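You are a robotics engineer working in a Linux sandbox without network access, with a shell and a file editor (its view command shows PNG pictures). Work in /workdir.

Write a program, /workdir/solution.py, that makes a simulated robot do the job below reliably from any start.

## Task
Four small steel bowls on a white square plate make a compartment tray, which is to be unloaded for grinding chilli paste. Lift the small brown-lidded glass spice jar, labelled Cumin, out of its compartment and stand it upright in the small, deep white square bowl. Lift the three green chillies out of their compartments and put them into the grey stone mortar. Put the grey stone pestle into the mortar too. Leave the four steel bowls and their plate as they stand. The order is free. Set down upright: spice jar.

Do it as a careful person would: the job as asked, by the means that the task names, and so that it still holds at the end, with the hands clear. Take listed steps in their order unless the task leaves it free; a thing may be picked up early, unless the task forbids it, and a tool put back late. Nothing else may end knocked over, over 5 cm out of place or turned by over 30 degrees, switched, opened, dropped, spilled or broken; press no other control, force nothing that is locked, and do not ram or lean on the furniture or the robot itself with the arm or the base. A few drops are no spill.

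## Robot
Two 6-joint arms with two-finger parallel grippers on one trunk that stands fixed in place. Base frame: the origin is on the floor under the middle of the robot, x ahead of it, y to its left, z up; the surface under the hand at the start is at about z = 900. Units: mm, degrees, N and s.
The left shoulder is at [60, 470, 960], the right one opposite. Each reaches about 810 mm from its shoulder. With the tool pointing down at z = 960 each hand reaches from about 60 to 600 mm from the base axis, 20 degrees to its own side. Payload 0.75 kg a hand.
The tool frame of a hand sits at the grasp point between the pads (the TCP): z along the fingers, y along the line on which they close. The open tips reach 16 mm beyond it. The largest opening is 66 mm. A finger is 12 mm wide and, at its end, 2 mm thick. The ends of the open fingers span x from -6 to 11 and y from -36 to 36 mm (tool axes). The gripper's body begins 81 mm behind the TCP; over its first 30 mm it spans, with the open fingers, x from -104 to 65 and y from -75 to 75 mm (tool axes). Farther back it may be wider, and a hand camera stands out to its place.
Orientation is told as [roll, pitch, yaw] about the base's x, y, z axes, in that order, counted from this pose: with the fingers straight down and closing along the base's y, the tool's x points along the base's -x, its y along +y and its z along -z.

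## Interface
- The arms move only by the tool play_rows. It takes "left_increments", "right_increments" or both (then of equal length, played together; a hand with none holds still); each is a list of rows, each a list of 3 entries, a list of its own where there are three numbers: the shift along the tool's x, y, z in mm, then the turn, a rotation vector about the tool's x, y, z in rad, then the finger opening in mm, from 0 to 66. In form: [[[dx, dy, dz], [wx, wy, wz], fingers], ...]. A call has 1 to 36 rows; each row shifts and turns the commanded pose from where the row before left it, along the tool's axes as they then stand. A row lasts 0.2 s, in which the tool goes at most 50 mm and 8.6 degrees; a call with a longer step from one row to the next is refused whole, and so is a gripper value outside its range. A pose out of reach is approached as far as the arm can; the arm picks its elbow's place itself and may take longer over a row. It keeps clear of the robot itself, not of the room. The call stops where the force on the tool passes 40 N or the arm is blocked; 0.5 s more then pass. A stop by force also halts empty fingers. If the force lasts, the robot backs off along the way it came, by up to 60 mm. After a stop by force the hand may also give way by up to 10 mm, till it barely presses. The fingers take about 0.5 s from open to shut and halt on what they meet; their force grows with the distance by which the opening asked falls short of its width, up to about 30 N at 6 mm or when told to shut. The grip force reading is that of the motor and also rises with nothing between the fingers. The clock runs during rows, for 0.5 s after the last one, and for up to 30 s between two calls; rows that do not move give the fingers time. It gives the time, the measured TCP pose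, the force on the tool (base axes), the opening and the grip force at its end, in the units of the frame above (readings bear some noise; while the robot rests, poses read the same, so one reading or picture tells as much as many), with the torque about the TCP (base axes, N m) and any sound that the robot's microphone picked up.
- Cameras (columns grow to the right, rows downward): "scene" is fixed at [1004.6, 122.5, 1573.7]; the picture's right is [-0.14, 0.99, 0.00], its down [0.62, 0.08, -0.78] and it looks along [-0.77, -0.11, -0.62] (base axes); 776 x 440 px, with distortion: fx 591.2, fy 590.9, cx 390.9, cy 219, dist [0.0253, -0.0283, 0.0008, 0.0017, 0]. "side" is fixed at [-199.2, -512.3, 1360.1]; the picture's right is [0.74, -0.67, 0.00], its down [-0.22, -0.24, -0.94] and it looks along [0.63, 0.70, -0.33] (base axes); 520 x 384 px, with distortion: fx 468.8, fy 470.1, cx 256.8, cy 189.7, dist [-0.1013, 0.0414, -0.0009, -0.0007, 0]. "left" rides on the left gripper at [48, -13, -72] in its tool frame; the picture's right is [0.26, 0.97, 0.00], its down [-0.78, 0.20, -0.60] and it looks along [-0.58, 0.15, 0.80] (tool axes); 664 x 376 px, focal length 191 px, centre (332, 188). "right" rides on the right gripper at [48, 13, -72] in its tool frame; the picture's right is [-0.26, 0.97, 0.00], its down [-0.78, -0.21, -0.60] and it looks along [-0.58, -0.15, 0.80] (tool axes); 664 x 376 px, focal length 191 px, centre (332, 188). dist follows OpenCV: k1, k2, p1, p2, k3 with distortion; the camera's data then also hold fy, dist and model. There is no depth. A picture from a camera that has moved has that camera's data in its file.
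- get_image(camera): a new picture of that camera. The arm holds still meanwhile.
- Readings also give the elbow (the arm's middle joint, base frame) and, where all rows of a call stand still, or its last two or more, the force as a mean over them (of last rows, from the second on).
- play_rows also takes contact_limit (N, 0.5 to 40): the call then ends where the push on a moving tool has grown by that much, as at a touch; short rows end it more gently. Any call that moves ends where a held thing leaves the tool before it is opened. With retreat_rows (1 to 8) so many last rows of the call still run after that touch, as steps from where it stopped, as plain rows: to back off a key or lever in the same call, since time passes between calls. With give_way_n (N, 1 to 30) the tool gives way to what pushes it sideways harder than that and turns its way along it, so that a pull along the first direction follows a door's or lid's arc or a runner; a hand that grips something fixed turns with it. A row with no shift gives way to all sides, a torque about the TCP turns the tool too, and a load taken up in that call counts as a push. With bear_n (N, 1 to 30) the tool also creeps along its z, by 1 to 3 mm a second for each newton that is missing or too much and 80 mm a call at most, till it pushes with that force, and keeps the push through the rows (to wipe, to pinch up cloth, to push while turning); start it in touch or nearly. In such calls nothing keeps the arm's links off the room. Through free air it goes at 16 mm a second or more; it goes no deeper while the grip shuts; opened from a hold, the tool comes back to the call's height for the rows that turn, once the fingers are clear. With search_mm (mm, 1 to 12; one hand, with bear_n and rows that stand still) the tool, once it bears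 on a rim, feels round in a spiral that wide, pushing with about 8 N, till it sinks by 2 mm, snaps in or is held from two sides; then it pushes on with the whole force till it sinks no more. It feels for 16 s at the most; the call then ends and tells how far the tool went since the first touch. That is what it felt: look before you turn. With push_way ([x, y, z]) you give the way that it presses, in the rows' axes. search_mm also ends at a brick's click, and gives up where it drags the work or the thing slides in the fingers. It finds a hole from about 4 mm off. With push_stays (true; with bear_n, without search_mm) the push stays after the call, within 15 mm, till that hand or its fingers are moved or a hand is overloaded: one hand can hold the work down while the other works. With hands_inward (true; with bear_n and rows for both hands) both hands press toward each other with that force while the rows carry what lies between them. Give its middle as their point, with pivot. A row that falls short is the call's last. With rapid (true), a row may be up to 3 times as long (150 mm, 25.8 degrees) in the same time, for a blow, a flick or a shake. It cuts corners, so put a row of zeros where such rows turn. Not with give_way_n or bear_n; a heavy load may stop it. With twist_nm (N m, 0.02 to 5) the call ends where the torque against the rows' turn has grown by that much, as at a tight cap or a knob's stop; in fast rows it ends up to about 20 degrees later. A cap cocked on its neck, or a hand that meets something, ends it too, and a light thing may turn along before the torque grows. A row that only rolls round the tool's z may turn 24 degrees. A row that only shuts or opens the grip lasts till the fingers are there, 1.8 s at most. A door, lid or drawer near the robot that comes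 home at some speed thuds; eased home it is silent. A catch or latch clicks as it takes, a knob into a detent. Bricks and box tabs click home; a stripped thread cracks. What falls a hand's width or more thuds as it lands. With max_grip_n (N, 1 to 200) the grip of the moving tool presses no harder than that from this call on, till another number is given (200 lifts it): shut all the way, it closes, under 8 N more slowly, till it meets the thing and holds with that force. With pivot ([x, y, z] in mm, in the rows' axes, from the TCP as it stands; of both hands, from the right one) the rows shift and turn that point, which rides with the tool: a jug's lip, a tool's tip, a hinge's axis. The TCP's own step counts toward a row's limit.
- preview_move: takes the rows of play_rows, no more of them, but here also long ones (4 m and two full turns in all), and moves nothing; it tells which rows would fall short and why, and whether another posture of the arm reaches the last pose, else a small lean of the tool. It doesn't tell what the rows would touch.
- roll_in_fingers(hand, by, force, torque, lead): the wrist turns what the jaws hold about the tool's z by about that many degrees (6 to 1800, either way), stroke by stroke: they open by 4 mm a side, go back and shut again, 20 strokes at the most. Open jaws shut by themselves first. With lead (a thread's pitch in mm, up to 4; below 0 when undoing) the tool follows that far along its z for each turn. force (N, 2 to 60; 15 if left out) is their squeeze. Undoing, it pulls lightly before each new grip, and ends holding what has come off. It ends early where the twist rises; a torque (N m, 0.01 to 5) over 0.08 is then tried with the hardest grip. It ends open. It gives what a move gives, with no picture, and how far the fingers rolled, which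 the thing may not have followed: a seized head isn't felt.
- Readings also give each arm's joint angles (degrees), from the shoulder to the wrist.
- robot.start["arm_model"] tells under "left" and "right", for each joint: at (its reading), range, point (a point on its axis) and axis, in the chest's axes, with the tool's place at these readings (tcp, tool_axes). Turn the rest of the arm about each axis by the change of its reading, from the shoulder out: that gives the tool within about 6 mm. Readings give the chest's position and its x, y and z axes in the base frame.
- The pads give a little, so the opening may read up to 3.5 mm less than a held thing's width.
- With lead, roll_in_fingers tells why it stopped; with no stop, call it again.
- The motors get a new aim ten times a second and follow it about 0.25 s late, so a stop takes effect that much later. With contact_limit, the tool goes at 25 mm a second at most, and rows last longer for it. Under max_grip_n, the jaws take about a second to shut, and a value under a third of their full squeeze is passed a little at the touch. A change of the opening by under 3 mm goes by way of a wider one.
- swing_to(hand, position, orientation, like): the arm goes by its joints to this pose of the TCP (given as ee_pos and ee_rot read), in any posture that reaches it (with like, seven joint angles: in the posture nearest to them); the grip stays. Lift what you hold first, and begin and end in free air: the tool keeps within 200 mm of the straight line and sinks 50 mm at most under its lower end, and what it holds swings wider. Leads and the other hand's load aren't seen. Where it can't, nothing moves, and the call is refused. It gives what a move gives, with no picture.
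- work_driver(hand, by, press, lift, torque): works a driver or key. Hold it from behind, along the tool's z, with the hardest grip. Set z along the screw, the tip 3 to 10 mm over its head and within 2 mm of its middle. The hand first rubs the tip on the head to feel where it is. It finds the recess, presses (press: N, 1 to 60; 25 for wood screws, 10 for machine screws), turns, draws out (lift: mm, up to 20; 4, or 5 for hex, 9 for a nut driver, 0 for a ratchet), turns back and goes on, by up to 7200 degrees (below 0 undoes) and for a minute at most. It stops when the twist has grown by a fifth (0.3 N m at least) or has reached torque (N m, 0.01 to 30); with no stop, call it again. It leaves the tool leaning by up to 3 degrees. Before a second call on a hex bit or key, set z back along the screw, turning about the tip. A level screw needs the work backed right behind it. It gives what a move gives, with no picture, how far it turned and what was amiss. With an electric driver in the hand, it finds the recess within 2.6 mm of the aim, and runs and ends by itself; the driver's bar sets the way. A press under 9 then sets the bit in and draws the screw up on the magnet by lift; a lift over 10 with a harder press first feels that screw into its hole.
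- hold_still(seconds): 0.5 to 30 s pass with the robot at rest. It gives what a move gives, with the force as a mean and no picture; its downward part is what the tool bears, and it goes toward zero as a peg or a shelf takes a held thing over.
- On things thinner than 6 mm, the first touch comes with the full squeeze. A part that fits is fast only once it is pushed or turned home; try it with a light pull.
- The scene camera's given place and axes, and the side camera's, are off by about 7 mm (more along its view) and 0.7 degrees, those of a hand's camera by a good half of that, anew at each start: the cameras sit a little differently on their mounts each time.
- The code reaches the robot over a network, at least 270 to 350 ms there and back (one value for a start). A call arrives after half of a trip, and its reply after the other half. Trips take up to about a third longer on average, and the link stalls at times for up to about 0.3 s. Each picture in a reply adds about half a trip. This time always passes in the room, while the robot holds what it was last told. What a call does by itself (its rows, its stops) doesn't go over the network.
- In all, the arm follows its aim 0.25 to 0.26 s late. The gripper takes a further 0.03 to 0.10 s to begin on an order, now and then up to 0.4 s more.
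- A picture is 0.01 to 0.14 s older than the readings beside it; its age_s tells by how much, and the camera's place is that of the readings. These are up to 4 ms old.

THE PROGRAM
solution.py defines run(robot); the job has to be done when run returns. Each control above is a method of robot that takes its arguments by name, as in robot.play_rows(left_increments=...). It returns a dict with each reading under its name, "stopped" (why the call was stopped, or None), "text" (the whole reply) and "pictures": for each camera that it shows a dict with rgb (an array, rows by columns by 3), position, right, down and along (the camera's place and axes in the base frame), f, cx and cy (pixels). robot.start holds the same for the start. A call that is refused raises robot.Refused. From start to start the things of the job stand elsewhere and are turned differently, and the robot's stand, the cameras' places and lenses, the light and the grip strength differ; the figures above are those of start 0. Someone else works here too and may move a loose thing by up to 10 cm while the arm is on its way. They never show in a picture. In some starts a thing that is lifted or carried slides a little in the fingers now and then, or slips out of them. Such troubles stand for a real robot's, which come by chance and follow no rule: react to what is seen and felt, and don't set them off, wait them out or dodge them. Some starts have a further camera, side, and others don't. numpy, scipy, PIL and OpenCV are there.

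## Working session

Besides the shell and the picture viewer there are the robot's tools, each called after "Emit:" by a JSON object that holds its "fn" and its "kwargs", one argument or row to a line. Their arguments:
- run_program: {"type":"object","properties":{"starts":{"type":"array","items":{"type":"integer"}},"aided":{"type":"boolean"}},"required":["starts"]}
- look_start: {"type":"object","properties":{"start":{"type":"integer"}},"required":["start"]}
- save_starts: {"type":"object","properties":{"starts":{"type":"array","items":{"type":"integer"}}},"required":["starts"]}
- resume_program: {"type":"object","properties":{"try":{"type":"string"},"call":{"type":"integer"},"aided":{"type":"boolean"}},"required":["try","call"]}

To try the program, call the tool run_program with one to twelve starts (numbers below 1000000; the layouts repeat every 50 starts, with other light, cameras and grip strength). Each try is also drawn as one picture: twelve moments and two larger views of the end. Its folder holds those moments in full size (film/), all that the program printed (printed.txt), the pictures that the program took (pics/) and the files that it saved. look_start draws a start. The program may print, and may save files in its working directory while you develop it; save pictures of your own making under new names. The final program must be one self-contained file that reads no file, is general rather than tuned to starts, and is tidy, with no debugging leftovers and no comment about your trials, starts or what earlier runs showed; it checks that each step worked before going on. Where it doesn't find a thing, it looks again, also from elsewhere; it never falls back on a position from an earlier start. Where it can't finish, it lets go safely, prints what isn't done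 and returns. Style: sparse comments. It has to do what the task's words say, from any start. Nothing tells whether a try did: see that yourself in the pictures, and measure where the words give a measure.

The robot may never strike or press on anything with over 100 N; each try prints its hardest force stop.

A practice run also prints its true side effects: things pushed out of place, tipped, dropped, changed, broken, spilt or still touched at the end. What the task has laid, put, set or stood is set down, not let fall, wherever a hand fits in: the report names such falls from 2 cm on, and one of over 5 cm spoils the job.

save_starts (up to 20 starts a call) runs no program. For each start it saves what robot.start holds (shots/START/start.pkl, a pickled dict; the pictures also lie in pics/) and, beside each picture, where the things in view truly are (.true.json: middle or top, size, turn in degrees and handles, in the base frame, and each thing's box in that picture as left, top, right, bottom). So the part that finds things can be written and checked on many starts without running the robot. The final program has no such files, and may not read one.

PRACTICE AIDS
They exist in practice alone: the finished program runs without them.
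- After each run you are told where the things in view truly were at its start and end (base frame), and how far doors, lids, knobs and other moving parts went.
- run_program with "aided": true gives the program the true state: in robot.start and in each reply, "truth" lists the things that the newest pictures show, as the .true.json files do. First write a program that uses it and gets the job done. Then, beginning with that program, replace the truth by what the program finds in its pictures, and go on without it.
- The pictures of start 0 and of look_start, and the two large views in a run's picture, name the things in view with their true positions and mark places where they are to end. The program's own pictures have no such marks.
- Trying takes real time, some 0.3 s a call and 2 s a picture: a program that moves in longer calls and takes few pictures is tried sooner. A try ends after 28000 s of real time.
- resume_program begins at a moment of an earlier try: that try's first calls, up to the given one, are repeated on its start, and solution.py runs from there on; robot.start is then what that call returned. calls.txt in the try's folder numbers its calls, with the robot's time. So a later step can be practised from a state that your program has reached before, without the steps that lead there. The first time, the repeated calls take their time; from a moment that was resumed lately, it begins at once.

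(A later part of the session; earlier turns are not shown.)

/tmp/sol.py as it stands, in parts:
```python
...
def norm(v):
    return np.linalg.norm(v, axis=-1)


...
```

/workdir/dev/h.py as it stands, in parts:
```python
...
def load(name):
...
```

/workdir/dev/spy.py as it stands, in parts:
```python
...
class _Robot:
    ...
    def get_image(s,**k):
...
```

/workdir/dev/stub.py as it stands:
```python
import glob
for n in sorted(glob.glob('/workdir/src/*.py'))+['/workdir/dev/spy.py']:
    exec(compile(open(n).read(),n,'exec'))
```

```bash
cd /workdir && cat dev/peek.py; python3 - <<'E'
import cv2,numpy as np
d='/workdir/runs/048_start27/pics/'
ims=[cv2.imread(d+n) for n in('268_left.png','273_left.png','276_right.png','277_left.png')]
cv2.imwrite('/workdir/dev/g1.png',np.vstack([np.hstack(ims[:2]),np.hstack(ims[2:])]))
E
cp dev/stub.py solution.py
```

```text
import numpy as np, cv2
def run(robot):
    ims=[]
    P={h:np.array(robot.start[h+'_ee_pos']) for h in('left','right')}
    h=min(P,key=lambda h:P[h][2]); c=P[h]
    print(h,c,robot.start[h+'_ee_rot'],robot.start[h+'_joint angles'],robot.start[h+'_force'],robot.start[h+'_moment'])
    for cam in('scene','left','right','side'):
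        try: r=robot.get_image(camera=cam)
        except Exception as e: continue
        p=r['pictures'][cam]
        if cam in('scene',h):
            for t in r.get('truth',[]):
                if t['name'] in('chilli','small steel bowl','square plate'): print(t['name'],t['centre'],t['yaw'],t['tilt'],t['foot_top_z'])
        q=np.array([p['right'],p['down'],p['along']])@(c-p['position']); u=q[:2]/q[2]*p['f']+[p['cx'],p['cy']]
        s=200/(130*p['f']/q[2]) if cam!=h else 1.2
        ims.append(cv2.warpAffine(p['rgb'][:,:,::-1].copy(),np.array([[s,0,200-s*u[0]],[0,s,200-s*u[1]]]),(400,400),flags=cv2.INTER_CUBIC))
    cv2.imwrite('/workdir/dev/g1.png',np.hstack(ims))
```

View /workdir/dev/g1.png

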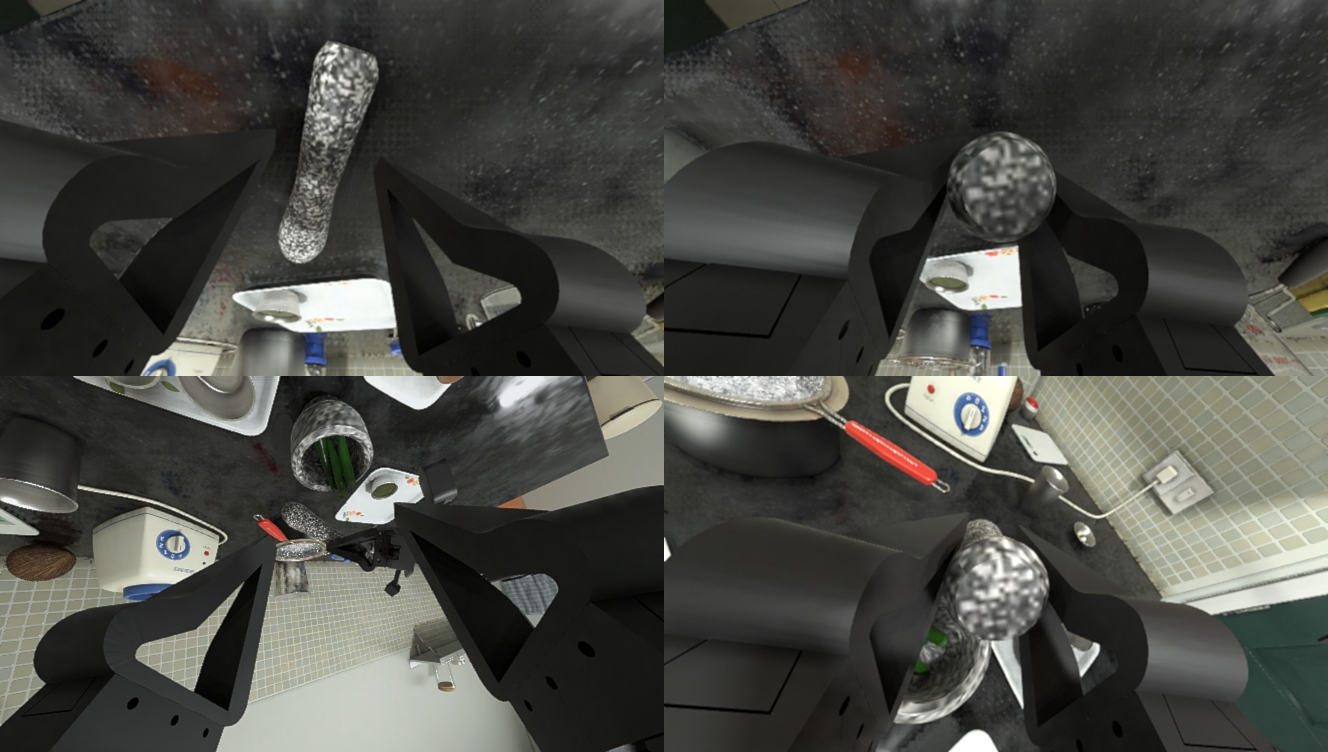

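```bash
cd /workdir && cat > solution.py <<'E'
import numpy as np
from scipy.spatial.transform import Rotation as R
def run(robot):
    r=robot.get_image(camera='scene'); s=robot.start
    F=R.from_euler('xyz',s['left_ee_rot'],degrees=True).as_matrix()@np.diag([-1,1,-1]); p=np.array(s['left_ee_pos'])
    for t in r['truth']:
        if t['name']=='pestle':
            ax=np.subtract(t['centre'],t['handles'][0]); ax/=np.linalg.norm(ax)
            print('centre',((t['centre']-p)@F).round(),'axis',(ax@F).round(2),'station at tcp',((p-t['centre'])@ax).round(),t['foot_top_z'],ax.round(2))
    print(s['left_grip_width'],s['left_grasp_force'],s['left_joint angles'])
E
```

```text
(no output)
```

Emit:
{"fn": "resume_program", "kwargs": {
  "try": "048_start27",
  "call": 238,
  "aided": true
}}

```text
start 27: the program ran to its end; ended at 579 s after 1 calls; force stops 0; side effects: pestle is still touched; picture: runs/049_start27/film.png
truly, at the start (base frame, mm): spice jar middle [453.0, -173.0, 957.0], turned -90.0 degrees; square bowl middle [389.0, 21.0, 929.0], turned 3.0 degrees; chilli middle [453.0, -267.0, 949.0], turned -90.0 degrees; mortar middle [558.0, -16.0, 945.0], turned 80.0 degrees; chilli middle [547.0, -173.0, 949.0], turned -90.0 degrees; chilli middle [547.0, -267.0, 949.0], turned -90.0 degrees; pestle middle [479.0, 272.0, 919.0], turned 143.0 degrees; lid middle [453.0, -173.0, 1001.0], turned -90.0 degrees; small steel bowl middle [453.0, -173.0, 921.0], turned -90.0 degrees; small steel bowl middle [453.0, -267.0, 921.0], turned -90.0 degrees; square plate middle [500.0, -220.0, 908.0], turned -90.0 degrees; small steel bowl middle [547.0, -173.0, 921.0], turned -90.0 degrees; small steel bowl middle [547.0, -267.0,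 921.0], turned -90.0 degrees
truly, at the end (base frame, mm): spice jar middle [388.0, 24.0, 953.0], turned -71.0 degrees; square bowl middle [389.0, 21.0, 929.0], turned 3.0 degrees; chilli middle [574.0, -17.0, 959.0], turned -139.0 degrees; mortar middle [558.0, -16.0, 945.0], turned 80.0 degrees; chilli middle [553.0, 11.0, 969.0], turned 35.0 degrees; chilli middle [575.0, 5.0, 974.0], turned 50.0 degrees; pestle middle [586.0, -34.0, 1097.0], turned -56.0 degrees; lid middle [388.0, 24.0, 997.0], turned -71.0 degrees; small steel bowl middle [547.0, -173.0, 921.0], turned -91.0 degrees; small steel bowl middle [453.0, -173.0, 921.0], turned -90.0 degrees; chilli paste bowl middle [635.0, 197.0, 918.0], turned -90.0 degrees; small steel bowl middle [453.0, -267.0, 921.0], turned -90.0 degrees; square plate middle [500.0, -220.0, 908.0], turned -90.0 degrees; small steel bowl middle [547.0, -267.0, 921.0], turned -91.0 degrees; strainer middle [847.0, 6.0, 976.0], turned -139.0 degrees; square plate middle [695.0, 256.0, 908.0], turned -85.0 degrees
truly, parts that move: top left counter unit drawer slides from 0 (shut) to 475 (open) mm: 0 at the start, 0 to 0 on the way, 0 at the end; top right counter unit drawer slides from 0 (shut) to 475 (open) mm: 0 at the start, 0 to 0 on the way, 0 at the end
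centre [-17.  -2.  24.] axis [-0.44 -0.06  0.9 ] station at tcp -29.0 [1026.0, 1168.0] [ 0.47 -0.5  -0.73]
24.5 28.7 [43.7, 36.5, 0.0, 48.2, -0.2, 26.2, -167.4]
```

View /workdir/runs/048_start25/film.png

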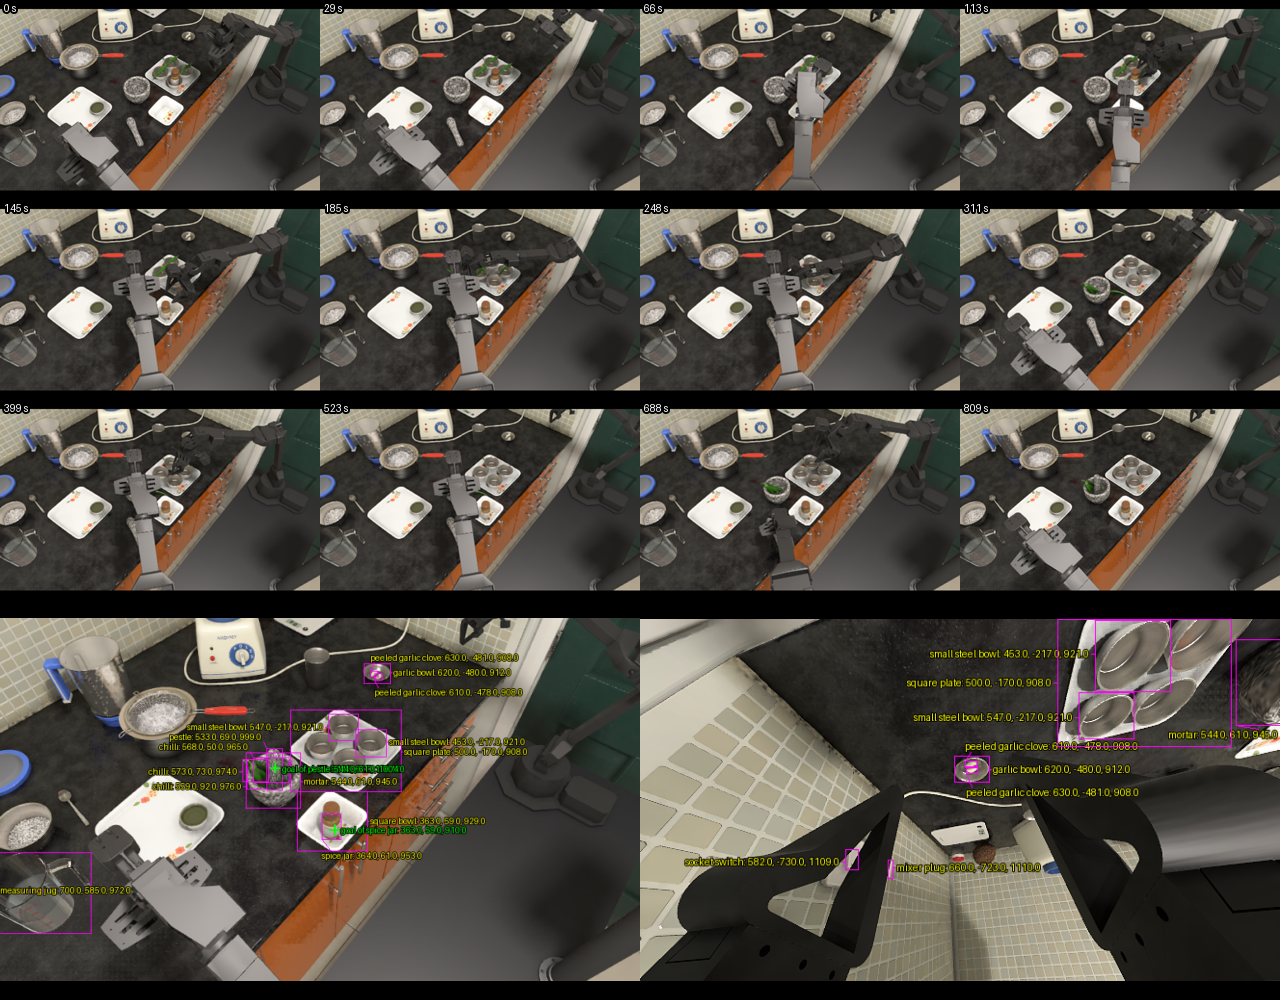

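```bash
cd /workdir && cat src/*.py > solution.py && cmp solution.py runs/048_start25/solution.py && echo same
```

```text
same
```

Emit:
{"fn": "run_program", "kwargs": {
  "starts": [31,32,33,34,35,36]
}}

```text
start 31: the program ran to its end; ended at 559 s after 232 calls; force stops 0; side effects: none; picture: runs/050_start31/film.png
truly, at the start (base frame, mm): spice jar middle [403.0, -173.0, 957.0], turned -90.0 degrees; square bowl middle [311.0, 5.0, 929.0], turned -89.0 degrees; chilli middle [403.0, -267.0, 949.0], turned -90.0 degrees; mortar middle [504.0, -16.0, 945.0], turned 83.0 degrees; chilli middle [497.0, -173.0, 949.0], turned -90.0 degrees; chilli middle [497.0, -267.0, 949.0], turned -90.0 degrees; pestle middle [364.0, 153.0, 919.0], turned 18.0 degrees; lid middle [403.0, -173.0, 1001.0], turned -90.0 degrees; small steel bowl middle [403.0, -173.0, 921.0], turned -90.0 degrees; small steel bowl middle [403.0, -267.0, 921.0], turned -90.0 degrees; square plate middle [450.0, -220.0, 908.0], turned -90.0 degrees; small steel bowl middle [497.0, -173.0, 921.0], turned -90.0 degrees; small steel bowl middle [497.0, -267.0, 921.0], turned -90.0 degrees; measuring jug middle [650.0, 535.0, 972.0], turned -110.0 degrees
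truly, at the end (base frame, mm): spice jar middle [313.0, 6.0, 953.0], turned -71.0 degrees; square bowl middle [311.0, 5.0, 929.0], turned -89.0 degrees; chilli middle [514.0, -13.0, 958.0], turned -147.0 degrees; mortar middle [504.0, -16.0, 945.0], turned 83.0 degrees; chilli middle [524.0, -28.0, 962.0], turned 26.0 degrees; chilli middle [507.0, 2.0, 960.0], turned -150.0 degrees; pestle middle [470.0, -38.0, 1016.0], turned 55.0 degrees; small steel bowl middle [403.0, -267.0, 921.0], turned -90.0 degrees; peeled garlic clove middle [560.0, -529.0, 908.0]; garlic bowl middle [570.0, -530.0, 912.0], turned -90.0 degrees; peeled garlic clove middle [580.0, -531.0, 908.0]; small steel bowl middle [497.0, -267.0, 921.0], turned -90.0 degrees; measuring jug middle [650.0, 535.0, 972.0], turned -110.0 degrees; square plate middle [450.0, -220.0, 908.0], turned -90.0 degrees; mixer plug middle [610.0, -773.0, 1110.0], turned 180.0 degrees; small steel bowl middle [403.0, -173.0, 921.0], turned -90.0 degrees
truly, parts that move: top left counter unit drawer slides from 0 (shut) to 475 (open) mm: 0 at the start, 0 to 0 on the way, 0 at the end; socket switch turns from -8 (shut) to 8 (open) degrees: 8 at the start, 8 to 8 on the way, 8 at the end; left counter cupboard door turns from 0 (shut) to 108 (open) degrees: 0 at the start, 0 to 0 on the way, 0 at the end

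start 32: the program ran to its end; ended at 544 s after 233 calls; force stops 0; side effects: none; picture: runs/050_start32/film.png
truly, at the start (base frame, mm): spice jar middle [403.0, -123.0, 957.0], turned -90.0 degrees; square bowl middle [326.0, 46.0, 929.0], turned -17.0 degrees; chilli middle [403.0, -217.0, 949.0], turned -90.0 degrees; mortar middle [504.0, 40.0, 945.0], turned 96.0 degrees; chilli middle [497.0, -123.0, 949.0], turned -90.0 degrees; chilli middle [497.0, -217.0, 949.0], turned -90.0 degrees; pestle middle [341.0, 187.0, 919.0], turned 0.0 degrees; lid middle [403.0, -123.0, 1001.0], turned -90.0 degrees; small steel bowl middle [403.0, -123.0, 921.0], turned -90.0 degrees; small steel bowl middle [403.0, -217.0, 921.0], turned -90.0 degrees; square plate middle [450.0, -170.0, 908.0], turned -90.0 degrees; small steel bowl middle [497.0, -123.0, 921.0], turned -90.0 degrees; small steel bowl middle [497.0, -217.0, 921.0], turned -90.0 degrees; measuring jug middle [650.0, 585.0, 972.0], turned -110.0 degrees; chilli paste bowl middle [585.0, 247.0, 918.0], turned -90.0 degrees
truly, at the end (base frame, mm): spice jar middle [324.0, 45.0, 953.0], turned -73.0 degrees; square bowl middle [326.0, 46.0, 929.0], turned -17.0 degrees; chilli middle [518.0, 24.0, 961.0], turned -171.0 degrees; mortar middle [504.0, 40.0, 945.0], turned 96.0 degrees; chilli middle [505.0, 73.0, 972.0], turned -161.0 degrees; chilli middle [527.0, 60.0, 973.0], turned -130.0 degrees; pestle middle [495.0, 27.0, 1010.0], turned 113.0 degrees; socket switch middle [532.0, -730.0, 1109.0], turned to 8.0 degrees (shut -8.0, open 8.0); peeled garlic clove middle [560.0, -479.0, 908.0]; garlic bowl middle [570.0, -480.0, 912.0], turned -90.0 degrees; peeled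 garlic clove middle [580.0, -481.0, 908.0]; mixer plug middle [610.0, -723.0, 1110.0], turned 180.0 degrees; small steel bowl middle [403.0, -217.0, 921.0], turned -90.0 degrees; measuring jug middle [650.0, 585.0, 972.0], turned -110.0 degrees; small steel bowl middle [497.0, -217.0, 921.0], turned -90.0 degrees; chilli paste bowl middle [585.0, 247.0, 918.0], turned -90.0 degrees
truly, parts that move: socket switch turns from -8 (shut) to 8 (open) degrees: 8 at the start, 8 to 8 on the way, 8 at the end; top left counter unit drawer slides from 0 (shut) to 475 (open) mm: 0 at the start, 0 to 0 on the way, 0 at the end; left counter cupboard door turns from 0 (shut) to 108 (open) degrees: 0 at the start, 0 to 0 on the way, 0 at the end

start 33: the program ran to its end; ended at 672 s after 288 calls; force stops 0; side effects: none; picture: runs/050_start33/film.png
truly, at the start (base frame, mm): spice jar middle [403.0, -123.0, 957.0], turned -90.0 degrees; square bowl middle [345.0, 50.0, 929.0], turned -90.0 degrees; chilli middle [403.0, -217.0, 949.0], turned -90.0 degrees; mortar middle [497.0, 79.0, 945.0], turned -79.0 degrees; chilli middle [497.0, -123.0, 949.0], turned -90.0 degrees; chilli middle [497.0, -217.0, 949.0], turned -90.0 degrees; pestle middle [315.0, 230.0, 919.0], turned 93.0 degrees; lid middle [403.0, -123.0, 1001.0], turned -90.0 degrees; small steel bowl middle [403.0, -217.0, 921.0], turned -90.0 degrees; small steel bowl middle [403.0, -123.0, 921.0], turned -90.0 degrees; square plate middle [450.0, -170.0, 908.0], turned -90.0 degrees; small steel bowl middle [497.0, -217.0, 921.0], turned -90.0 degrees; small steel bowl middle [497.0, -123.0, 921.0], turned -90.0 degrees; measuring jug middle [650.0, 585.0, 972.0], turned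 -110.0 degrees; chilli paste bowl middle [585.0, 247.0, 918.0], turned -90.0 degrees
truly, at the end (base frame, mm): spice jar middle [345.0, 50.0, 953.0], turned -74.0 degrees; square bowl middle [345.0, 50.0, 929.0], turned -90.0 degrees; chilli middle [491.0, 97.0, 967.0], turned -125.0 degrees; mortar middle [497.0, 79.0, 945.0], turned -80.0 degrees; chilli middle [509.0, 78.0, 963.0], turned -144.0 degrees; chilli middle [505.0, 101.0, 964.0], turned -153.0 degrees; pestle middle [510.0, 51.0, 1000.0], turned 138.0 degrees; socket switch middle [532.0, -730.0, 1109.0], turned to 8.0 degrees (shut -8.0, open 8.0); peeled garlic clove middle [560.0, -479.0, 908.0]; garlic bowl middle [570.0, -480.0, 912.0], turned -90.0 degrees; peeled garlic clove middle [580.0, -481.0, 908.0]; mixer plug middle [610.0, -723.0, 1110.0], turned 180.0 degrees; small steel bowl middle [403.0, -217.0, 921.0], turned -90.0 degrees; measuring jug middle [650.0, 585.0, 972.0], turned -110.0 degrees; small steel bowl middle [497.0, -217.0, 921.0], turned -90.0 degrees; chilli paste bowl middle [585.0, 247.0, 918.0], turned -90.0 degrees
truly, parts that move: socket switch turns from -8 (shut) to 8 (open) degrees: 8 at the start, 8 to 8 on the way, 8 at the end; top left counter unit drawer slides from 0 (shut) to 475 (open) mm: 0 at the start, 0 to 0 on the way, 0 at the end; left counter cupboard door turns from 0 (shut) to 108 (open) degrees: 0 at the start, 0 to 0 on the way, 0 at the end
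the pestle has moved

start 34: the program ran to its end; ended at 520 s after 222 calls; force stops 0; side effects: chilli was let fall 3 cm into its place; picture: runs/050_start34/film.png
truly, at the start (base frame, mm): spice jar middle [403.0, -123.0, 957.0], turned -90.0 degrees; square bowl middle [330.0, 83.0, 929.0], turned -6.0 degrees; chilli middle [403.0, -217.0, 949.0], turned -90.0 degrees; mortar middle [501.0, 66.0, 945.0], turned -75.0 degrees; chilli middle [497.0, -123.0, 949.0], turned -90.0 degrees; chilli middle [497.0, -217.0, 949.0], turned -90.0 degrees; pestle middle [425.0, 273.0, 919.0], turned 170.0 degrees; lid middle [403.0, -123.0, 1001.0], turned -90.0 degrees; small steel bowl middle [403.0, -217.0, 921.0], turned -90.0 degrees; small steel bowl middle [403.0, -123.0, 921.0], turned -90.0 degrees; square plate middle [450.0, -170.0, 908.0], turned -90.0 degrees; small steel bowl middle [497.0, -217.0, 921.0], turned -90.0 degrees; small steel bowl middle [497.0, -123.0, 921.0], turned -90.0 degrees; measuring jug middle [650.0, 585.0, 972.0], turned -110.0 degrees; chilli paste bowl middle [585.0, 247.0, 918.0], turned -90.0 degrees
truly, at the end (base frame, mm): spice jar middle [334.0, 87.0, 953.0], turned -72.0 degrees; square bowl middle [330.0, 83.0, 929.0], turned -6.0 degrees; chilli middle [520.0, 52.0, 961.0], turned -155.0 degrees; mortar middle [501.0, 66.0, 945.0], turned -75.0 degrees; chilli middle [525.0, 103.0, 983.0], turned -161.0 degrees; chilli middle [535.0, 82.0, 976.0], turned -127.0 degrees; pestle middle [505.0, 43.0, 985.0], turned 98.0 degrees; socket switch middle [532.0, -730.0, 1109.0], turned to 8.0 degrees (shut -8.0, open 8.0); peeled garlic clove middle [560.0, -479.0, 908.0]; garlic bowl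 middle [570.0, -480.0, 912.0], turned -90.0 degrees; peeled garlic clove middle [580.0, -481.0, 908.0]; mixer plug middle [610.0, -723.0, 1110.0], turned 180.0 degrees; small steel bowl middle [403.0, -217.0, 921.0], turned -90.0 degrees; measuring jug middle [650.0, 585.0, 972.0], turned -110.0 degrees; small steel bowl middle [497.0, -217.0, 921.0], turned -90.0 degrees; chilli paste bowl middle [585.0, 247.0, 918.0], turned -90.0 degrees
truly, parts that move: socket switch turns from -8 (shut) to 8 (open) degrees: 8 at the start, 8 to 8 on the way, 8 at the end; top right counter unit drawer slides from 0 (shut) to 475 (open) mm: 0 at the start, 0 to 0 on the way, 0 at the end; top left counter unit drawer slides from 0 (shut) to 475 (open) mm: 0 at the start, 0 to 0 on the way, 0 at the end

start 35: the program ran to its end; ended at 571 s after 238 calls; force stops 0; side effects: none; picture: runs/050_start35/film.png
truly, at the start (base frame, mm): spice jar middle [403.0, -123.0, 957.0], turned -90.0 degrees; square bowl middle [327.0, 56.0, 929.0], turned -89.0 degrees; chilli middle [403.0, -217.0, 949.0], turned -90.0 degrees; mortar middle [502.0, 77.0, 945.0], turned 83.0 degrees; chilli middle [497.0, -123.0, 949.0], turned -90.0 degrees; chilli middle [497.0, -217.0, 949.0], turned -90.0 degrees; pestle middle [384.0, 293.0, 919.0], turned 66.0 degrees; lid middle [403.0, -123.0, 1001.0], turned -90.0 degrees; small steel bowl middle [403.0, -123.0, 921.0], turned -90.0 degrees; small steel bowl middle [403.0, -217.0, 921.0], turned -90.0 degrees; square plate middle [450.0, -170.0, 908.0], turned -90.0 degrees; small steel bowl middle [497.0, -123.0, 921.0], turned -90.0 degrees; small steel bowl middle [497.0, -217.0, 921.0], turned -90.0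 degrees; measuring jug middle [650.0, 585.0, 972.0], turned -110.0 degrees; chilli paste bowl middle [585.0, 247.0, 918.0], turned -90.0 degrees
truly, at the end (base frame, mm): spice jar middle [326.0, 56.0, 953.0], turned -72.0 degrees; square bowl middle [327.0, 56.0, 929.0], turned -89.0 degrees; chilli middle [483.0, 53.0, 966.0], turned 115.0 degrees; mortar middle [502.0, 77.0, 945.0], turned 83.0 degrees; chilli middle [528.0, 59.0, 972.0], turned 27.0 degrees; chilli middle [520.0, 71.0, 961.0], turned -141.0 degrees; pestle middle [505.0, 57.0, 985.0], turned 110.0 degrees; socket switch middle [532.0, -730.0, 1109.0], turned to 8.0 degrees (shut -8.0, open 8.0); peeled garlic clove middle [560.0, -479.0, 908.0]; garlic bowl middle [570.0, -480.0, 912.0], turned -90.0 degrees; peeled garlic clove middle [580.0, -481.0, 908.0]; mixer plug middle [610.0, -723.0, 1110.0], turned 180.0 degrees; small steel bowl middle [403.0, -217.0, 921.0], turned -90.0 degrees; measuring jug middle [650.0, 585.0, 972.0], turned -110.0 degrees; small steel bowl middle [497.0, -217.0, 921.0], turned -90.0 degrees; chilli paste bowl middle [585.0, 247.0, 918.0], turned -90.0 degrees
truly, parts that move: socket switch turns from -8 (shut) to 8 (open) degrees: 8 at the start, 8 to 8 on the way, 8 at the end; top right counter unit drawer slides from 0 (shut) to 475 (open) mm: 0 at the start, 0 to 0 on the way, 0 at the end; top left counter unit drawer slides from 0 (shut) to 475 (open) mm: 0 at the start, 0 to 0 on the way, 0 at the end

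start 36: the program ran to its end; ended at 542 s after 226 calls; force stops 0; side effects: none; picture: runs/050_start36/film.png
truly, at the start (base frame, mm): spice jar middle [403.0, -123.0, 957.0], turned -90.0 degrees; square bowl middle [327.0, 84.0, 929.0], turned 57.0 degrees; chilli middle [403.0, -217.0, 949.0], turned -90.0 degrees; mortar middle [512.0, 53.0, 945.0], turned 98.0 degrees; chilli middle [497.0, -123.0, 949.0], turned -90.0 degrees; chilli middle [497.0, -217.0, 949.0], turned -90.0 degrees; pestle middle [429.0, 289.0, 919.0], turned 41.0 degrees; lid middle [403.0, -123.0, 1001.0], turned -90.0 degrees; small steel bowl middle [403.0, -217.0, 921.0], turned -90.0 degrees; small steel bowl middle [403.0, -123.0, 921.0], turned -90.0 degrees; square plate middle [450.0, -170.0, 908.0], turned -90.0 degrees; small steel bowl middle [497.0, -217.0, 921.0], turned -90.0 degrees; small steel bowl middle [497.0, -123.0, 921.0], turned -90.0 degrees; measuring jug middle [650.0, 585.0, 972.0], turned -110.0 degrees; chilli paste bowl middle [585.0, 247.0, 918.0], turned -90.0 degrees
truly, at the end (base frame, mm): spice jar middle [328.0, 88.0, 953.0], turned -71.0 degrees; square bowl middle [327.0, 84.0, 929.0], turned 57.0 degrees; chilli middle [517.0, 56.0, 966.0], turned -135.0 degrees; mortar middle [512.0, 53.0, 945.0], turned 98.0 degrees; chilli middle [533.0, 45.0, 966.0], turned -145.0 degrees; chilli middle [531.0, 78.0, 974.0], turned -132.0 degrees; pestle middle [479.0, 76.0, 997.0], turned -44.0 degrees; peeled garlic clove middle [560.0, -478.0, 908.0]; garlic bowl middle [570.0, -480.0, 912.0], turned -90.0 degrees; peeled garlic clove middle [580.0, -481.0, 908.0]; mixer plug middle [610.0, -723.0, 1110.0], turned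 -180.0 degrees; small steel bowl middle [403.0, -217.0, 921.0], turned -90.0 degrees; measuring jug middle [650.0, 585.0, 972.0], turned -110.0 degrees; small steel bowl middle [497.0, -217.0, 921.0], turned -90.0 degrees; chilli paste bowl middle [585.0, 247.0, 918.0], turned -90.0 degrees; square plate middle [450.0, -170.0, 908.0], turned -90.0 degrees
truly, parts that move: socket switch turns from -8 (shut) to 8 (open) degrees: 8 at the start, 8 to 8 on the way, 8 at the end; top right counter unit drawer slides from 0 (shut) to 475 (open) mm: 0 at the start, 0 to 0 on the way, 0 at the end; top left counter unit drawer slides from 0 (shut) to 475 (open) mm: 0 at the start, 0 to 0 on the way, 0 at the end
```

```bash
cd /workdir && cat > dev/endpics.py <<'E'
import sys,glob,json,cv2,numpy as np
ims=[]
for a in sys.argv[1:]:
    run,x,y=a.split(','); d=f'/workdir/runs/{run}/pics/'; c=np.array([float(x),float(y),985])
    for cam in('left','right'):
        f=sorted(glob.glob(d+f'*_{cam}.png'))[-1]; p=json.load(open(f[:-3]+'json')); p=p.get('camera',p)
        q=np.array([p['right'],p['down'],p['along']])@(c-p['position']); u=q[:2]/q[2]*p['f']+[p['cx'],p['cy']]; s=-110/(110*p['f']/q[2])
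        im=cv2.warpAffine(cv2.imread(f),np.array([[s,0,110-s*u[0]],[0,s,110-s*u[1]]]),(220,220),flags=cv2.INTER_CUBIC)
        cv2.putText(im,run[9:],(3,14),0,.5,(0,255,255),1); ims.append(im)
while len(ims)%6: ims.append(ims[0]*0)
cv2.imwrite('/workdir/dev/g1.png',np.vstack([np.hstack(ims[i:i+6]) for i in range(0,len(ims),6)]))
E
python3 dev/endpics.py 050_start31,504,-16 050_start32,504,40 048_start30,590,50 050_start33,497,79 050_start34,501,66 050_start35,502,77 050_start36,512,53 048_start28,542,38 048_start29,488,67
```

```text
(no output)
```

View /workdir/dev/g1.png

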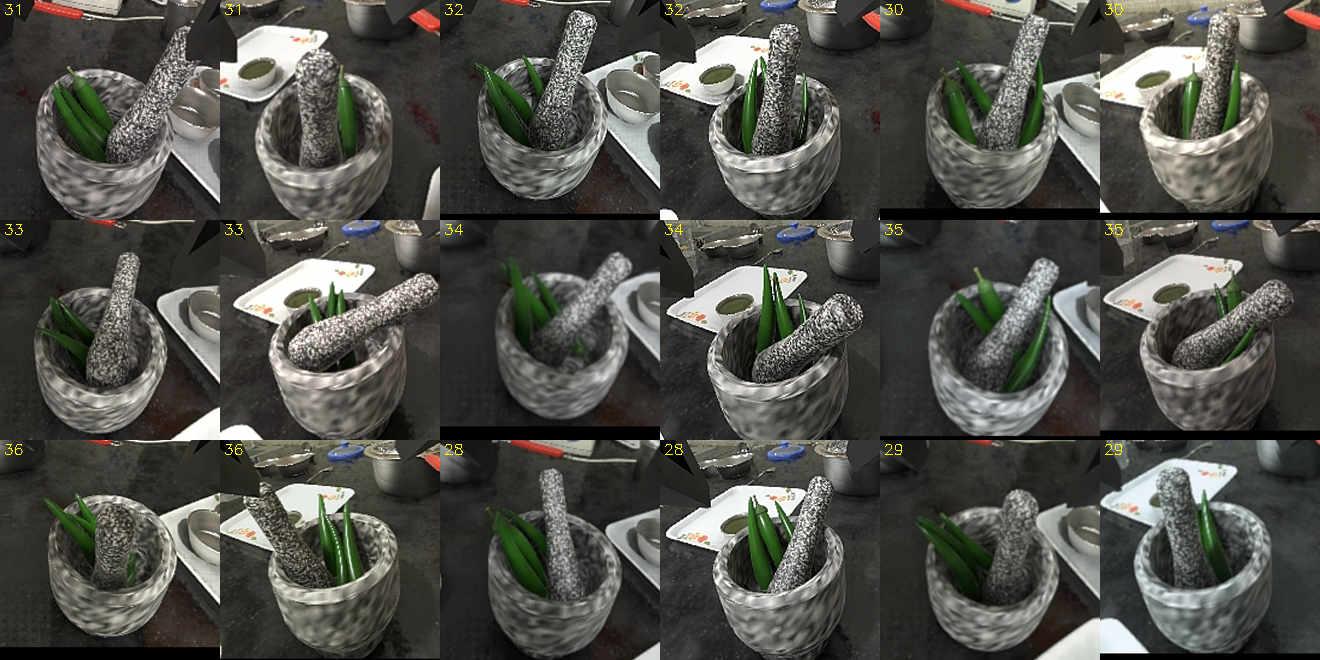

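Emit:
{"fn": "run_program", "kwargs": {
  "starts": [37,38,39,40,41,42,43]
}}

```text
start 37: the program ran to its end; ended at 548 s after 222 calls; force stops 0; side effects: none; picture: runs/051_start37/film.png
truly, at the start (base frame, mm): spice jar middle [453.0, -123.0, 957.0], turned -90.0 degrees; square bowl middle [367.0, 73.0, 929.0], turned -82.0 degrees; chilli middle [453.0, -217.0, 949.0], turned -90.0 degrees; mortar middle [552.0, 47.0, 945.0], turned -18.0 degrees; chilli middle [547.0, -123.0, 949.0], turned -90.0 degrees; chilli middle [547.0, -217.0, 949.0], turned -90.0 degrees; pestle middle [478.0, 267.0, 919.0], turned 180.0 degrees; lid middle [453.0, -123.0, 1001.0], turned -90.0 degrees; small steel bowl middle [453.0, -123.0, 921.0], turned -90.0 degrees; small steel bowl middle [453.0, -217.0, 921.0], turned -90.0 degrees; square plate middle [500.0, -170.0, 908.0], turned -90.0 degrees; small steel bowl middle [547.0, -123.0, 921.0], turned -90.0 degrees; small steel bowl middle [547.0, -217.0, 921.0], turned -90.0 degrees
truly, at the end (base frame, mm): spice jar middle [370.0, 72.0, 953.0], turned -74.0 degrees; square bowl middle [367.0, 73.0, 929.0], turned -82.0 degrees; chilli middle [585.0, 38.0, 975.0], turned -141.0 degrees; mortar middle [552.0, 47.0, 945.0], turned -18.0 degrees; chilli middle [570.0, 36.0, 964.0], turned -158.0 degrees; chilli middle [572.0, 75.0, 976.0], turned -134.0 degrees; pestle middle [531.0, 51.0, 999.0], turned -46.0 degrees; socket switch middle [582.0, -730.0, 1109.0], turned to 8.0 degrees (shut -8.0, open 8.0); peeled garlic clove middle [610.0, -478.0, 908.0]; garlic bowl middle [620.0, -480.0, 912.0], turned -90.0 degrees; small steel bowl middle [453.0, -217.0, 921.0], turned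 -92.0 degrees; peeled garlic clove middle [630.0, -481.0, 908.0]; mixer plug middle [660.0, -723.0, 1110.0], turned -180.0 degrees; small steel bowl middle [547.0, -217.0, 921.0], turned -90.0 degrees; measuring jug middle [700.0, 585.0, 972.0], turned -110.0 degrees; square plate middle [500.0, -170.0, 908.0], turned -90.0 degrees
truly, parts that move: socket switch turns from -8 (shut) to 8 (open) degrees: 8 at the start, 8 to 8 on the way, 8 at the end; top right counter unit drawer slides from 0 (shut) to 475 (open) mm: 0 at the start, 0 to 0 on the way, 0 at the end; top left counter unit drawer slides from 0 (shut) to 475 (open) mm: 0 at the start, 0 to 0 on the way, 0 at the end

start 38: the program ran to its end; ended at 546 s after 226 calls; force stops 0; side effects: none; picture: runs/051_start38/film.png
truly, at the start (base frame, mm): spice jar middle [453.0, -73.0, 957.0], turned -90.0 degrees; square bowl middle [366.0, 100.0, 929.0], turned -73.0 degrees; chilli middle [453.0, -167.0, 949.0], turned -90.0 degrees; mortar middle [538.0, 84.0, 945.0], turned 12.0 degrees; chilli middle [547.0, -73.0, 949.0], turned -90.0 degrees; chilli middle [547.0, -167.0, 949.0], turned -90.0 degrees; pestle middle [400.0, 312.0, 919.0], turned -128.0 degrees; lid middle [453.0, -73.0, 1001.0], turned -90.0 degrees; small steel bowl middle [453.0, -73.0, 921.0], turned -90.0 degrees; small steel bowl middle [453.0, -167.0, 921.0], turned -90.0 degrees; square plate middle [500.0, -120.0, 908.0], turned -90.0 degrees; small steel bowl middle [547.0, -73.0, 921.0], turned -90.0 degrees; small steel bowl middle [547.0, -167.0, 921.0], turned -90.0 degrees
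truly, at the end (base frame, mm): spice jar middle [370.0, 103.0, 953.0], turned -74.0 degrees; square bowl middle [366.0, 100.0, 929.0], turned -73.0 degrees; chilli middle [573.0, 90.0, 972.0], turned -103.0 degrees; mortar middle [538.0, 84.0, 945.0], turned 12.0 degrees; chilli middle [536.0, 110.0, 967.0], turned -151.0 degrees; chilli middle [541.0, 96.0, 960.0], turned -144.0 degrees; pestle middle [554.0, 51.0, 997.0], turned 139.0 degrees; socket switch middle [582.0, -680.0, 1109.0], turned to 8.0 degrees (shut -8.0, open 8.0); mixer plug middle [660.0, -673.0, 1110.0], turned 180.0 degrees; peeled garlic clove middle [610.0, -429.0, 908.0]; garlic bowl middle [620.0, -430.0, 912.0], turned -90.0 degrees; peeled garlic clove middle [630.0, -431.0, 908.0]; lid middle [370.0, 103.0, 997.0], turned -74.0 degrees; small steel bowl middle [453.0, -167.0, 921.0], turned -90.0 degrees; chilli paste bowl middle [635.0, 297.0, 918.0], turned -90.0 degrees; measuring jug middle [700.0, 635.0, 972.0], turned -110.0 degrees
truly, parts that move: socket switch turns from -8 (shut) to 8 (open) degrees: 8 at the start, 8 to 8 on the way, 8 at the end; top right counter unit drawer slides from 0 (shut) to 475 (open) mm: 0 at the start, 0 to 0 on the way, 0 at the end; top left counter unit drawer slides from 0 (shut) to 475 (open) mm: 0 at the start, 0 to 0 on the way, 0 at the end

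start 39: the program ran to its end; ended at 554 s after 233 calls; force stops 0; side effects: none; picture: runs/051_start39/film.png
truly, at the start (base frame, mm): spice jar middle [403.0, -173.0, 957.0], turned -90.0 degrees; square bowl middle [336.0, 102.0, 929.0], turned 180.0 degrees; chilli middle [403.0, -267.0, 949.0], turned -90.0 degrees; mortar middle [503.0, 10.0, 945.0], turned 16.0 degrees; chilli middle [497.0, -173.0, 949.0], turned -90.0 degrees; chilli middle [497.0, -267.0, 949.0], turned -90.0 degrees; pestle middle [405.0, 255.0, 919.0], turned -68.0 degrees; lid middle [403.0, -173.0, 1001.0], turned -90.0 degrees; small steel bowl middle [403.0, -173.0, 921.0], turned -90.0 degrees; small steel bowl middle [403.0, -267.0, 921.0], turned -90.0 degrees; square plate middle [450.0, -220.0, 908.0], turned -90.0 degrees; small steel bowl middle [497.0, -173.0, 921.0], turned -90.0 degrees; small steel bowl middle [497.0, -267.0, 921.0], turned -90.0 degrees; measuring jug middle [650.0, 535.0, 972.0], turned -110.0 degrees
truly, at the end (base frame, mm): spice jar middle [333.0, 101.0, 953.0], turned -67.0 degrees; square bowl middle [336.0, 102.0, 929.0], turned 180.0 degrees; chilli middle [541.0, 22.0, 978.0], turned -112.0 degrees; mortar middle [503.0, 10.0, 945.0], turned 16.0 degrees; chilli middle [505.0, 36.0, 968.0], turned -162.0 degrees; chilli middle [524.0, 35.0, 973.0], turned -151.0 degrees; pestle middle [483.0, 21.0, 981.0], turned -42.0 degrees; small steel bowl middle [403.0, -267.0, 921.0], turned -90.0 degrees; peeled garlic clove middle [560.0, -528.0, 908.0]; garlic bowl middle [570.0, -530.0, 912.0], turned -90.0 degrees; peeled garlic clove middle [580.0, -531.0, 908.0]; socket switch middle [532.0, -780.0, 1109.0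], turned to 8.0 degrees (shut -8.0, open 8.0); small steel bowl middle [497.0, -267.0, 921.0], turned -90.0 degrees; measuring jug middle [650.0, 535.0, 972.0], turned -110.0 degrees; square plate middle [450.0, -220.0, 908.0], turned -90.0 degrees; mixer plug middle [610.0, -773.0, 1110.0], turned -180.0 degrees
truly, parts that move: top left counter unit drawer slides from 0 (shut) to 475 (open) mm: 0 at the start, 0 to 0 on the way, 0 at the end; socket switch turns from -8 (shut) to 8 (open) degrees: 8 at the start, 8 to 8 on the way, 8 at the end

start 40: the program ran to its end; ended at 597 s after 229 calls; force stops 0; side effects: none; picture: runs/051_start40/film.png
truly, at the start (base frame, mm): spice jar middle [403.0, -73.0, 957.0], turned -90.0 degrees; square bowl middle [325.0, 94.0, 929.0], turned -11.0 degrees; chilli middle [403.0, -167.0, 949.0], turned -90.0 degrees; mortar middle [524.0, 144.0, 945.0], turned -175.0 degrees; chilli middle [497.0, -73.0, 949.0], turned -90.0 degrees; chilli middle [497.0, -167.0, 949.0], turned -90.0 degrees; pestle middle [409.0, 351.0, 919.0], turned -99.0 degrees; lid middle [403.0, -73.0, 1001.0], turned -90.0 degrees; small steel bowl middle [403.0, -167.0, 921.0], turned -90.0 degrees; small steel bowl middle [403.0, -73.0, 921.0], turned -90.0 degrees; square plate middle [450.0, -120.0, 908.0], turned -90.0 degrees; small steel bowl middle [497.0, -167.0, 921.0], turned -90.0 degrees; small steel bowl middle [497.0, -73.0, 921.0], turned -90.0 degrees
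truly, at the end (base frame, mm): spice jar middle [329.0, 93.0, 953.0], turned -87.0 degrees; square bowl middle [325.0, 94.0, 929.0], turned -11.0 degrees; chilli middle [539.0, 177.0, 973.0], turned -64.0 degrees; mortar middle [524.0, 144.0, 945.0], turned -175.0 degrees; chilli middle [527.0, 124.0, 964.0], turned 162.0 degrees; chilli middle [526.0, 105.0, 982.0], turned -86.0 degrees; pestle middle [543.0, 137.0, 984.0], turned 144.0 degrees; socket switch middle [532.0, -680.0, 1109.0], turned to 8.0 degrees (shut -8.0, open 8.0); mixer plug middle [610.0, -673.0, 1110.0], turned -180.0 degrees; peeled garlic clove middle [560.0, -428.0, 908.0]; garlic bowl middle [570.0, -430.0, 912.0], turned -90.0 degrees; peeled garlic clove middle [580.0, -431.0, 908.0]; chilli paste bowl middle [585.0, 297.0, 918.0], turned -90.0 degrees; measuring jug middle [650.0, 635.0, 972.0], turned -110.0 degrees; small steel bowl middle [403.0, -167.0, 921.0], turned -90.0 degrees; square plate middle [645.0, 356.0, 908.0], turned -85.0 degrees
truly, parts that move: socket switch turns from -8 (shut) to 8 (open) degrees: 8 at the start, 8 to 8 on the way, 8 at the end; top right counter unit drawer slides from 0 (shut) to 475 (open) mm: 0 at the start, 0 to 0 on the way, 0 at the end; top left counter unit drawer slides from 0 (shut) to 475 (open) mm: 0 at the start, 0 to 0 on the way, 0 at the end

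start 41: the program ran to its end; ended at 598 s after 240 calls; force stops 0; side effects: chilli was let fall 3 cm into its place; picture: runs/051_start41/film.png
truly, at the start (base frame, mm): spice jar middle [453.0, -73.0, 957.0], turned -90.0 degrees; square bowl middle [384.0, 179.0, 929.0], turned -24.0 degrees; chilli middle [453.0, -167.0, 949.0], turned -90.0 degrees; mortar middle [564.0, 119.0, 945.0], turned -99.0 degrees; chilli middle [547.0, -73.0, 949.0], turned -90.0 degrees; chilli middle [547.0, -167.0, 949.0], turned -90.0 degrees; pestle middle [428.0, 339.0, 919.0], turned 160.0 degrees; lid middle [453.0, -73.0, 1001.0], turned -90.0 degrees; small steel bowl middle [453.0, -73.0, 921.0], turned -90.0 degrees; small steel bowl middle [453.0, -167.0, 921.0], turned -90.0 degrees; square plate middle [500.0, -120.0, 908.0], turned -90.0 degrees; small steel bowl middle [547.0, -73.0, 921.0], turned -90.0 degrees; small steel bowl middle [547.0, -167.0, 921.0], turned -90.0 degrees
truly, at the end (base frame, mm): spice jar middle [387.0, 180.0, 953.0], turned -72.0 degrees; square bowl middle [384.0, 179.0, 929.0], turned -23.0 degrees; chilli middle [547.0, 83.0, 981.0], turned 130.0 degrees; mortar middle [564.0, 119.0, 945.0], turned -99.0 degrees; chilli middle [595.0, 133.0, 969.0], turned 150.0 degrees; chilli middle [573.0, 94.0, 960.0], turned -129.0 degrees; pestle middle [580.0, 108.0, 983.0], turned 139.0 degrees; socket switch middle [582.0, -680.0, 1109.0], turned to 8.0 degrees (shut -8.0, open 8.0); lid middle [387.0, 180.0, 997.0], turned -72.0 degrees; mixer plug middle [660.0, -673.0, 1110.0], turned -180.0 degrees; peeled garlic clove middle [610.0, -428.0, 908.0]; garlic bowl middle [620.0, -430.0, 912.0], turned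 -90.0 degrees; peeled garlic clove middle [630.0, -431.0, 908.0]; small steel bowl middle [453.0, -167.0, 921.0], turned -91.0 degrees; chilli paste bowl middle [635.0, 297.0, 918.0], turned -90.0 degrees; measuring jug middle [700.0, 635.0, 972.0], turned -110.0 degrees
truly, parts that move: socket switch turns from -8 (shut) to 8 (open) degrees: 8 at the start, 8 to 8 on the way, 8 at the end; top right counter unit drawer slides from 0 (shut) to 475 (open) mm: 0 at the start, 0 to 0 on the way, 0 at the end; top left counter unit drawer slides from 0 (shut) to 475 (open) mm: 0 at the start, 0 to 0 on the way, 0 at the end

start 42: the program ran to its end; ended at 541 s after 227 calls; force stops 0; side effects: none; picture: runs/051_start42/film.png
truly, at the start (base frame, mm): spice jar middle [403.0, -73.0, 957.0], turned -90.0 degrees; square bowl middle [334.0, 132.0, 929.0], turned -11.0 degrees; chilli middle [403.0, -167.0, 949.0], turned -90.0 degrees; mortar middle [506.0, 78.0, 945.0], turned 8.0 degrees; chilli middle [497.0, -73.0, 949.0], turned -90.0 degrees; chilli middle [497.0, -167.0, 949.0], turned -90.0 degrees; pestle middle [346.0, 294.0, 919.0], turned 169.0 degrees; socket switch middle [532.0, -680.0, 1109.0], turned to 8.0 degrees (shut -8.0, open 8.0); peeled garlic clove middle [560.0, -428.0, 908.0]; mixer plug middle [610.0, -673.0, 1110.0], turned -180.0 degrees; garlic bowl middle [570.0, -430.0, 912.0], turned -90.0 degrees; peeled garlic clove middle [580.0, -431.0, 908.0]; small steel bowl middle [403.0, -167.0, 921.0], turned -90.0 degrees; chilli paste bowl middle [585.0, 297.0, 918.0], turned -90.0 degrees; top right counter unit drawer middle [503.0, -445.0, 779.0], slid to 0.0 (shut 0.0, open 475.0); small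 steel bowl middle [497.0, -167.0, 921.0], turned -90.0 degrees
truly, at the end (base frame, mm): spice jar middle [335.0, 135.0, 953.0], turned -72.0 degrees; square bowl middle [334.0, 132.0, 929.0], turned -11.0 degrees; chilli middle [536.0, 94.0, 973.0], turned -123.0 degrees; mortar middle [506.0, 78.0, 945.0], turned 8.0 degrees; chilli middle [510.0, 106.0, 967.0], turned -159.0 degrees; chilli middle [543.0, 74.0, 973.0], turned -122.0 degrees; pestle middle [478.0, 93.0, 985.0], turned -49.0 degrees; socket switch middle [532.0, -680.0, 1109.0], turned to 8.0 degrees (shut -8.0, open 8.0); mixer plug middle [610.0, -673.0, 1110.0], turned -180.0 degrees; peeled garlic clove middle [560.0, -428.0, 908.0]; garlic bowl middle [570.0, -430.0, 912.0], turned -90.0 degrees; peeled garlic clove middle [580.0, -431.0, 908.0]; lid middle [335.0, 135.0, 997.0], turned -72.0 degrees; chilli paste bowl middle [585.0, 297.0, 918.0], turned -90.0 degrees; measuring jug middle [650.0, 635.0, 972.0], turned -110.0 degrees; small steel bowl middle [403.0, -167.0, 921.0], turned -90.0 degrees
truly, parts that move: socket switch turns from -8 (shut) to 8 (open) degrees: 8 at the start, 8 to 8 on the way, 8 at the end; top right counter unit drawer slides from 0 (shut) to 475 (open) mm: 0 at the start, 0 to 0 on the way, 0 at the end; mixer speed dial turns from 0 (shut) to 105 (open) degrees: -0 at the start, -0 to -0 on the way, -0 at the end; top left counter unit drawer slides from 0 (shut) to 475 (open) mm: 0 at the start, 0 to 0 on the way, 0 at the end

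start 43: the program ran to its end; ended at 577 s after 235 calls; force stops 0; side effects: none; picture: runs/051_start43/film.png
truly, at the start (base frame, mm): spice jar middle [403.0, -223.0, 957.0], turned -90.0 degrees; square bowl middle [316.0, -29.0, 929.0], turned 89.0 degrees; chilli middle [403.0, -317.0, 949.0], turned -90.0 degrees; mortar middle [498.0, -31.0, 945.0], turned -105.0 degrees; chilli middle [497.0, -223.0, 949.0], turned -90.0 degrees; chilli middle [497.0, -317.0, 949.0], turned -90.0 degrees; pestle middle [418.0, 146.0, 919.0], turned -174.0 degrees; lid middle [403.0, -223.0, 1001.0], turned -90.0 degrees; small steel bowl middle [403.0, -317.0, 921.0], turned -90.0 degrees; small steel bowl middle [403.0, -223.0, 921.0], turned -90.0 degrees; square plate middle [450.0, -270.0, 908.0], turned -90.0 degrees; small steel bowl middle [497.0, -317.0, 921.0], turned -90.0 degrees; small steel bowl middle [497.0, -223.0, 921.0], turned -90.0 degrees; measuring jug middle [650.0, 485.0, 972.0], turned -110.0 degrees; top left counter unit drawer middle [503.0, 495.0, 779.0], slid to 0.0 (shut 0.0, open 475.0)
truly, at the end (base frame, mm): spice jar middle [318.0, -24.0, 953.0], turned -66.0 degrees; square bowl middle [316.0, -29.0, 929.0], turned 89.0 degrees; chilli middle [491.0, 4.0, 979.0], turned -128.0 degrees; mortar middle [496.0, -41.0, 945.0], turned -114.0 degrees; chilli middle [516.0, -15.0, 971.0], turned -177.0 degrees; chilli middle [511.0, -48.0, 959.0], turned -155.0 degrees; pestle middle [506.0, -59.0, 987.0], turned 138.0 degrees; small steel bowl middle [403.0, -317.0, 921.0], turned -90.0 degrees; small steel bowl middle [497.0, -317.0, 921.0], turned -91.0 degrees; peeled garlic clove middle [560.0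, -579.0, 908.0]; square plate middle [450.0, -270.0, 908.0], turned -90.0 degrees; measuring jug middle [650.0, 485.0, 972.0], turned -110.0 degrees; garlic bowl middle [570.0, -580.0, 912.0], turned -90.0 degrees; small steel bowl middle [403.0, -223.0, 921.0], turned -90.0 degrees; peeled garlic clove middle [580.0, -581.0, 908.0]; small steel bowl middle [497.0, -223.0, 921.0], turned -91.0 degrees
truly, parts that move: top left counter unit drawer slides from 0 (shut) to 475 (open) mm: 0 at the start, 0 to 0 on the way, 0 at the end; socket switch turns from -8 (shut) to 8 (open) degrees: 8 at the start, 8 to 8 on the way, 8 at the end
```

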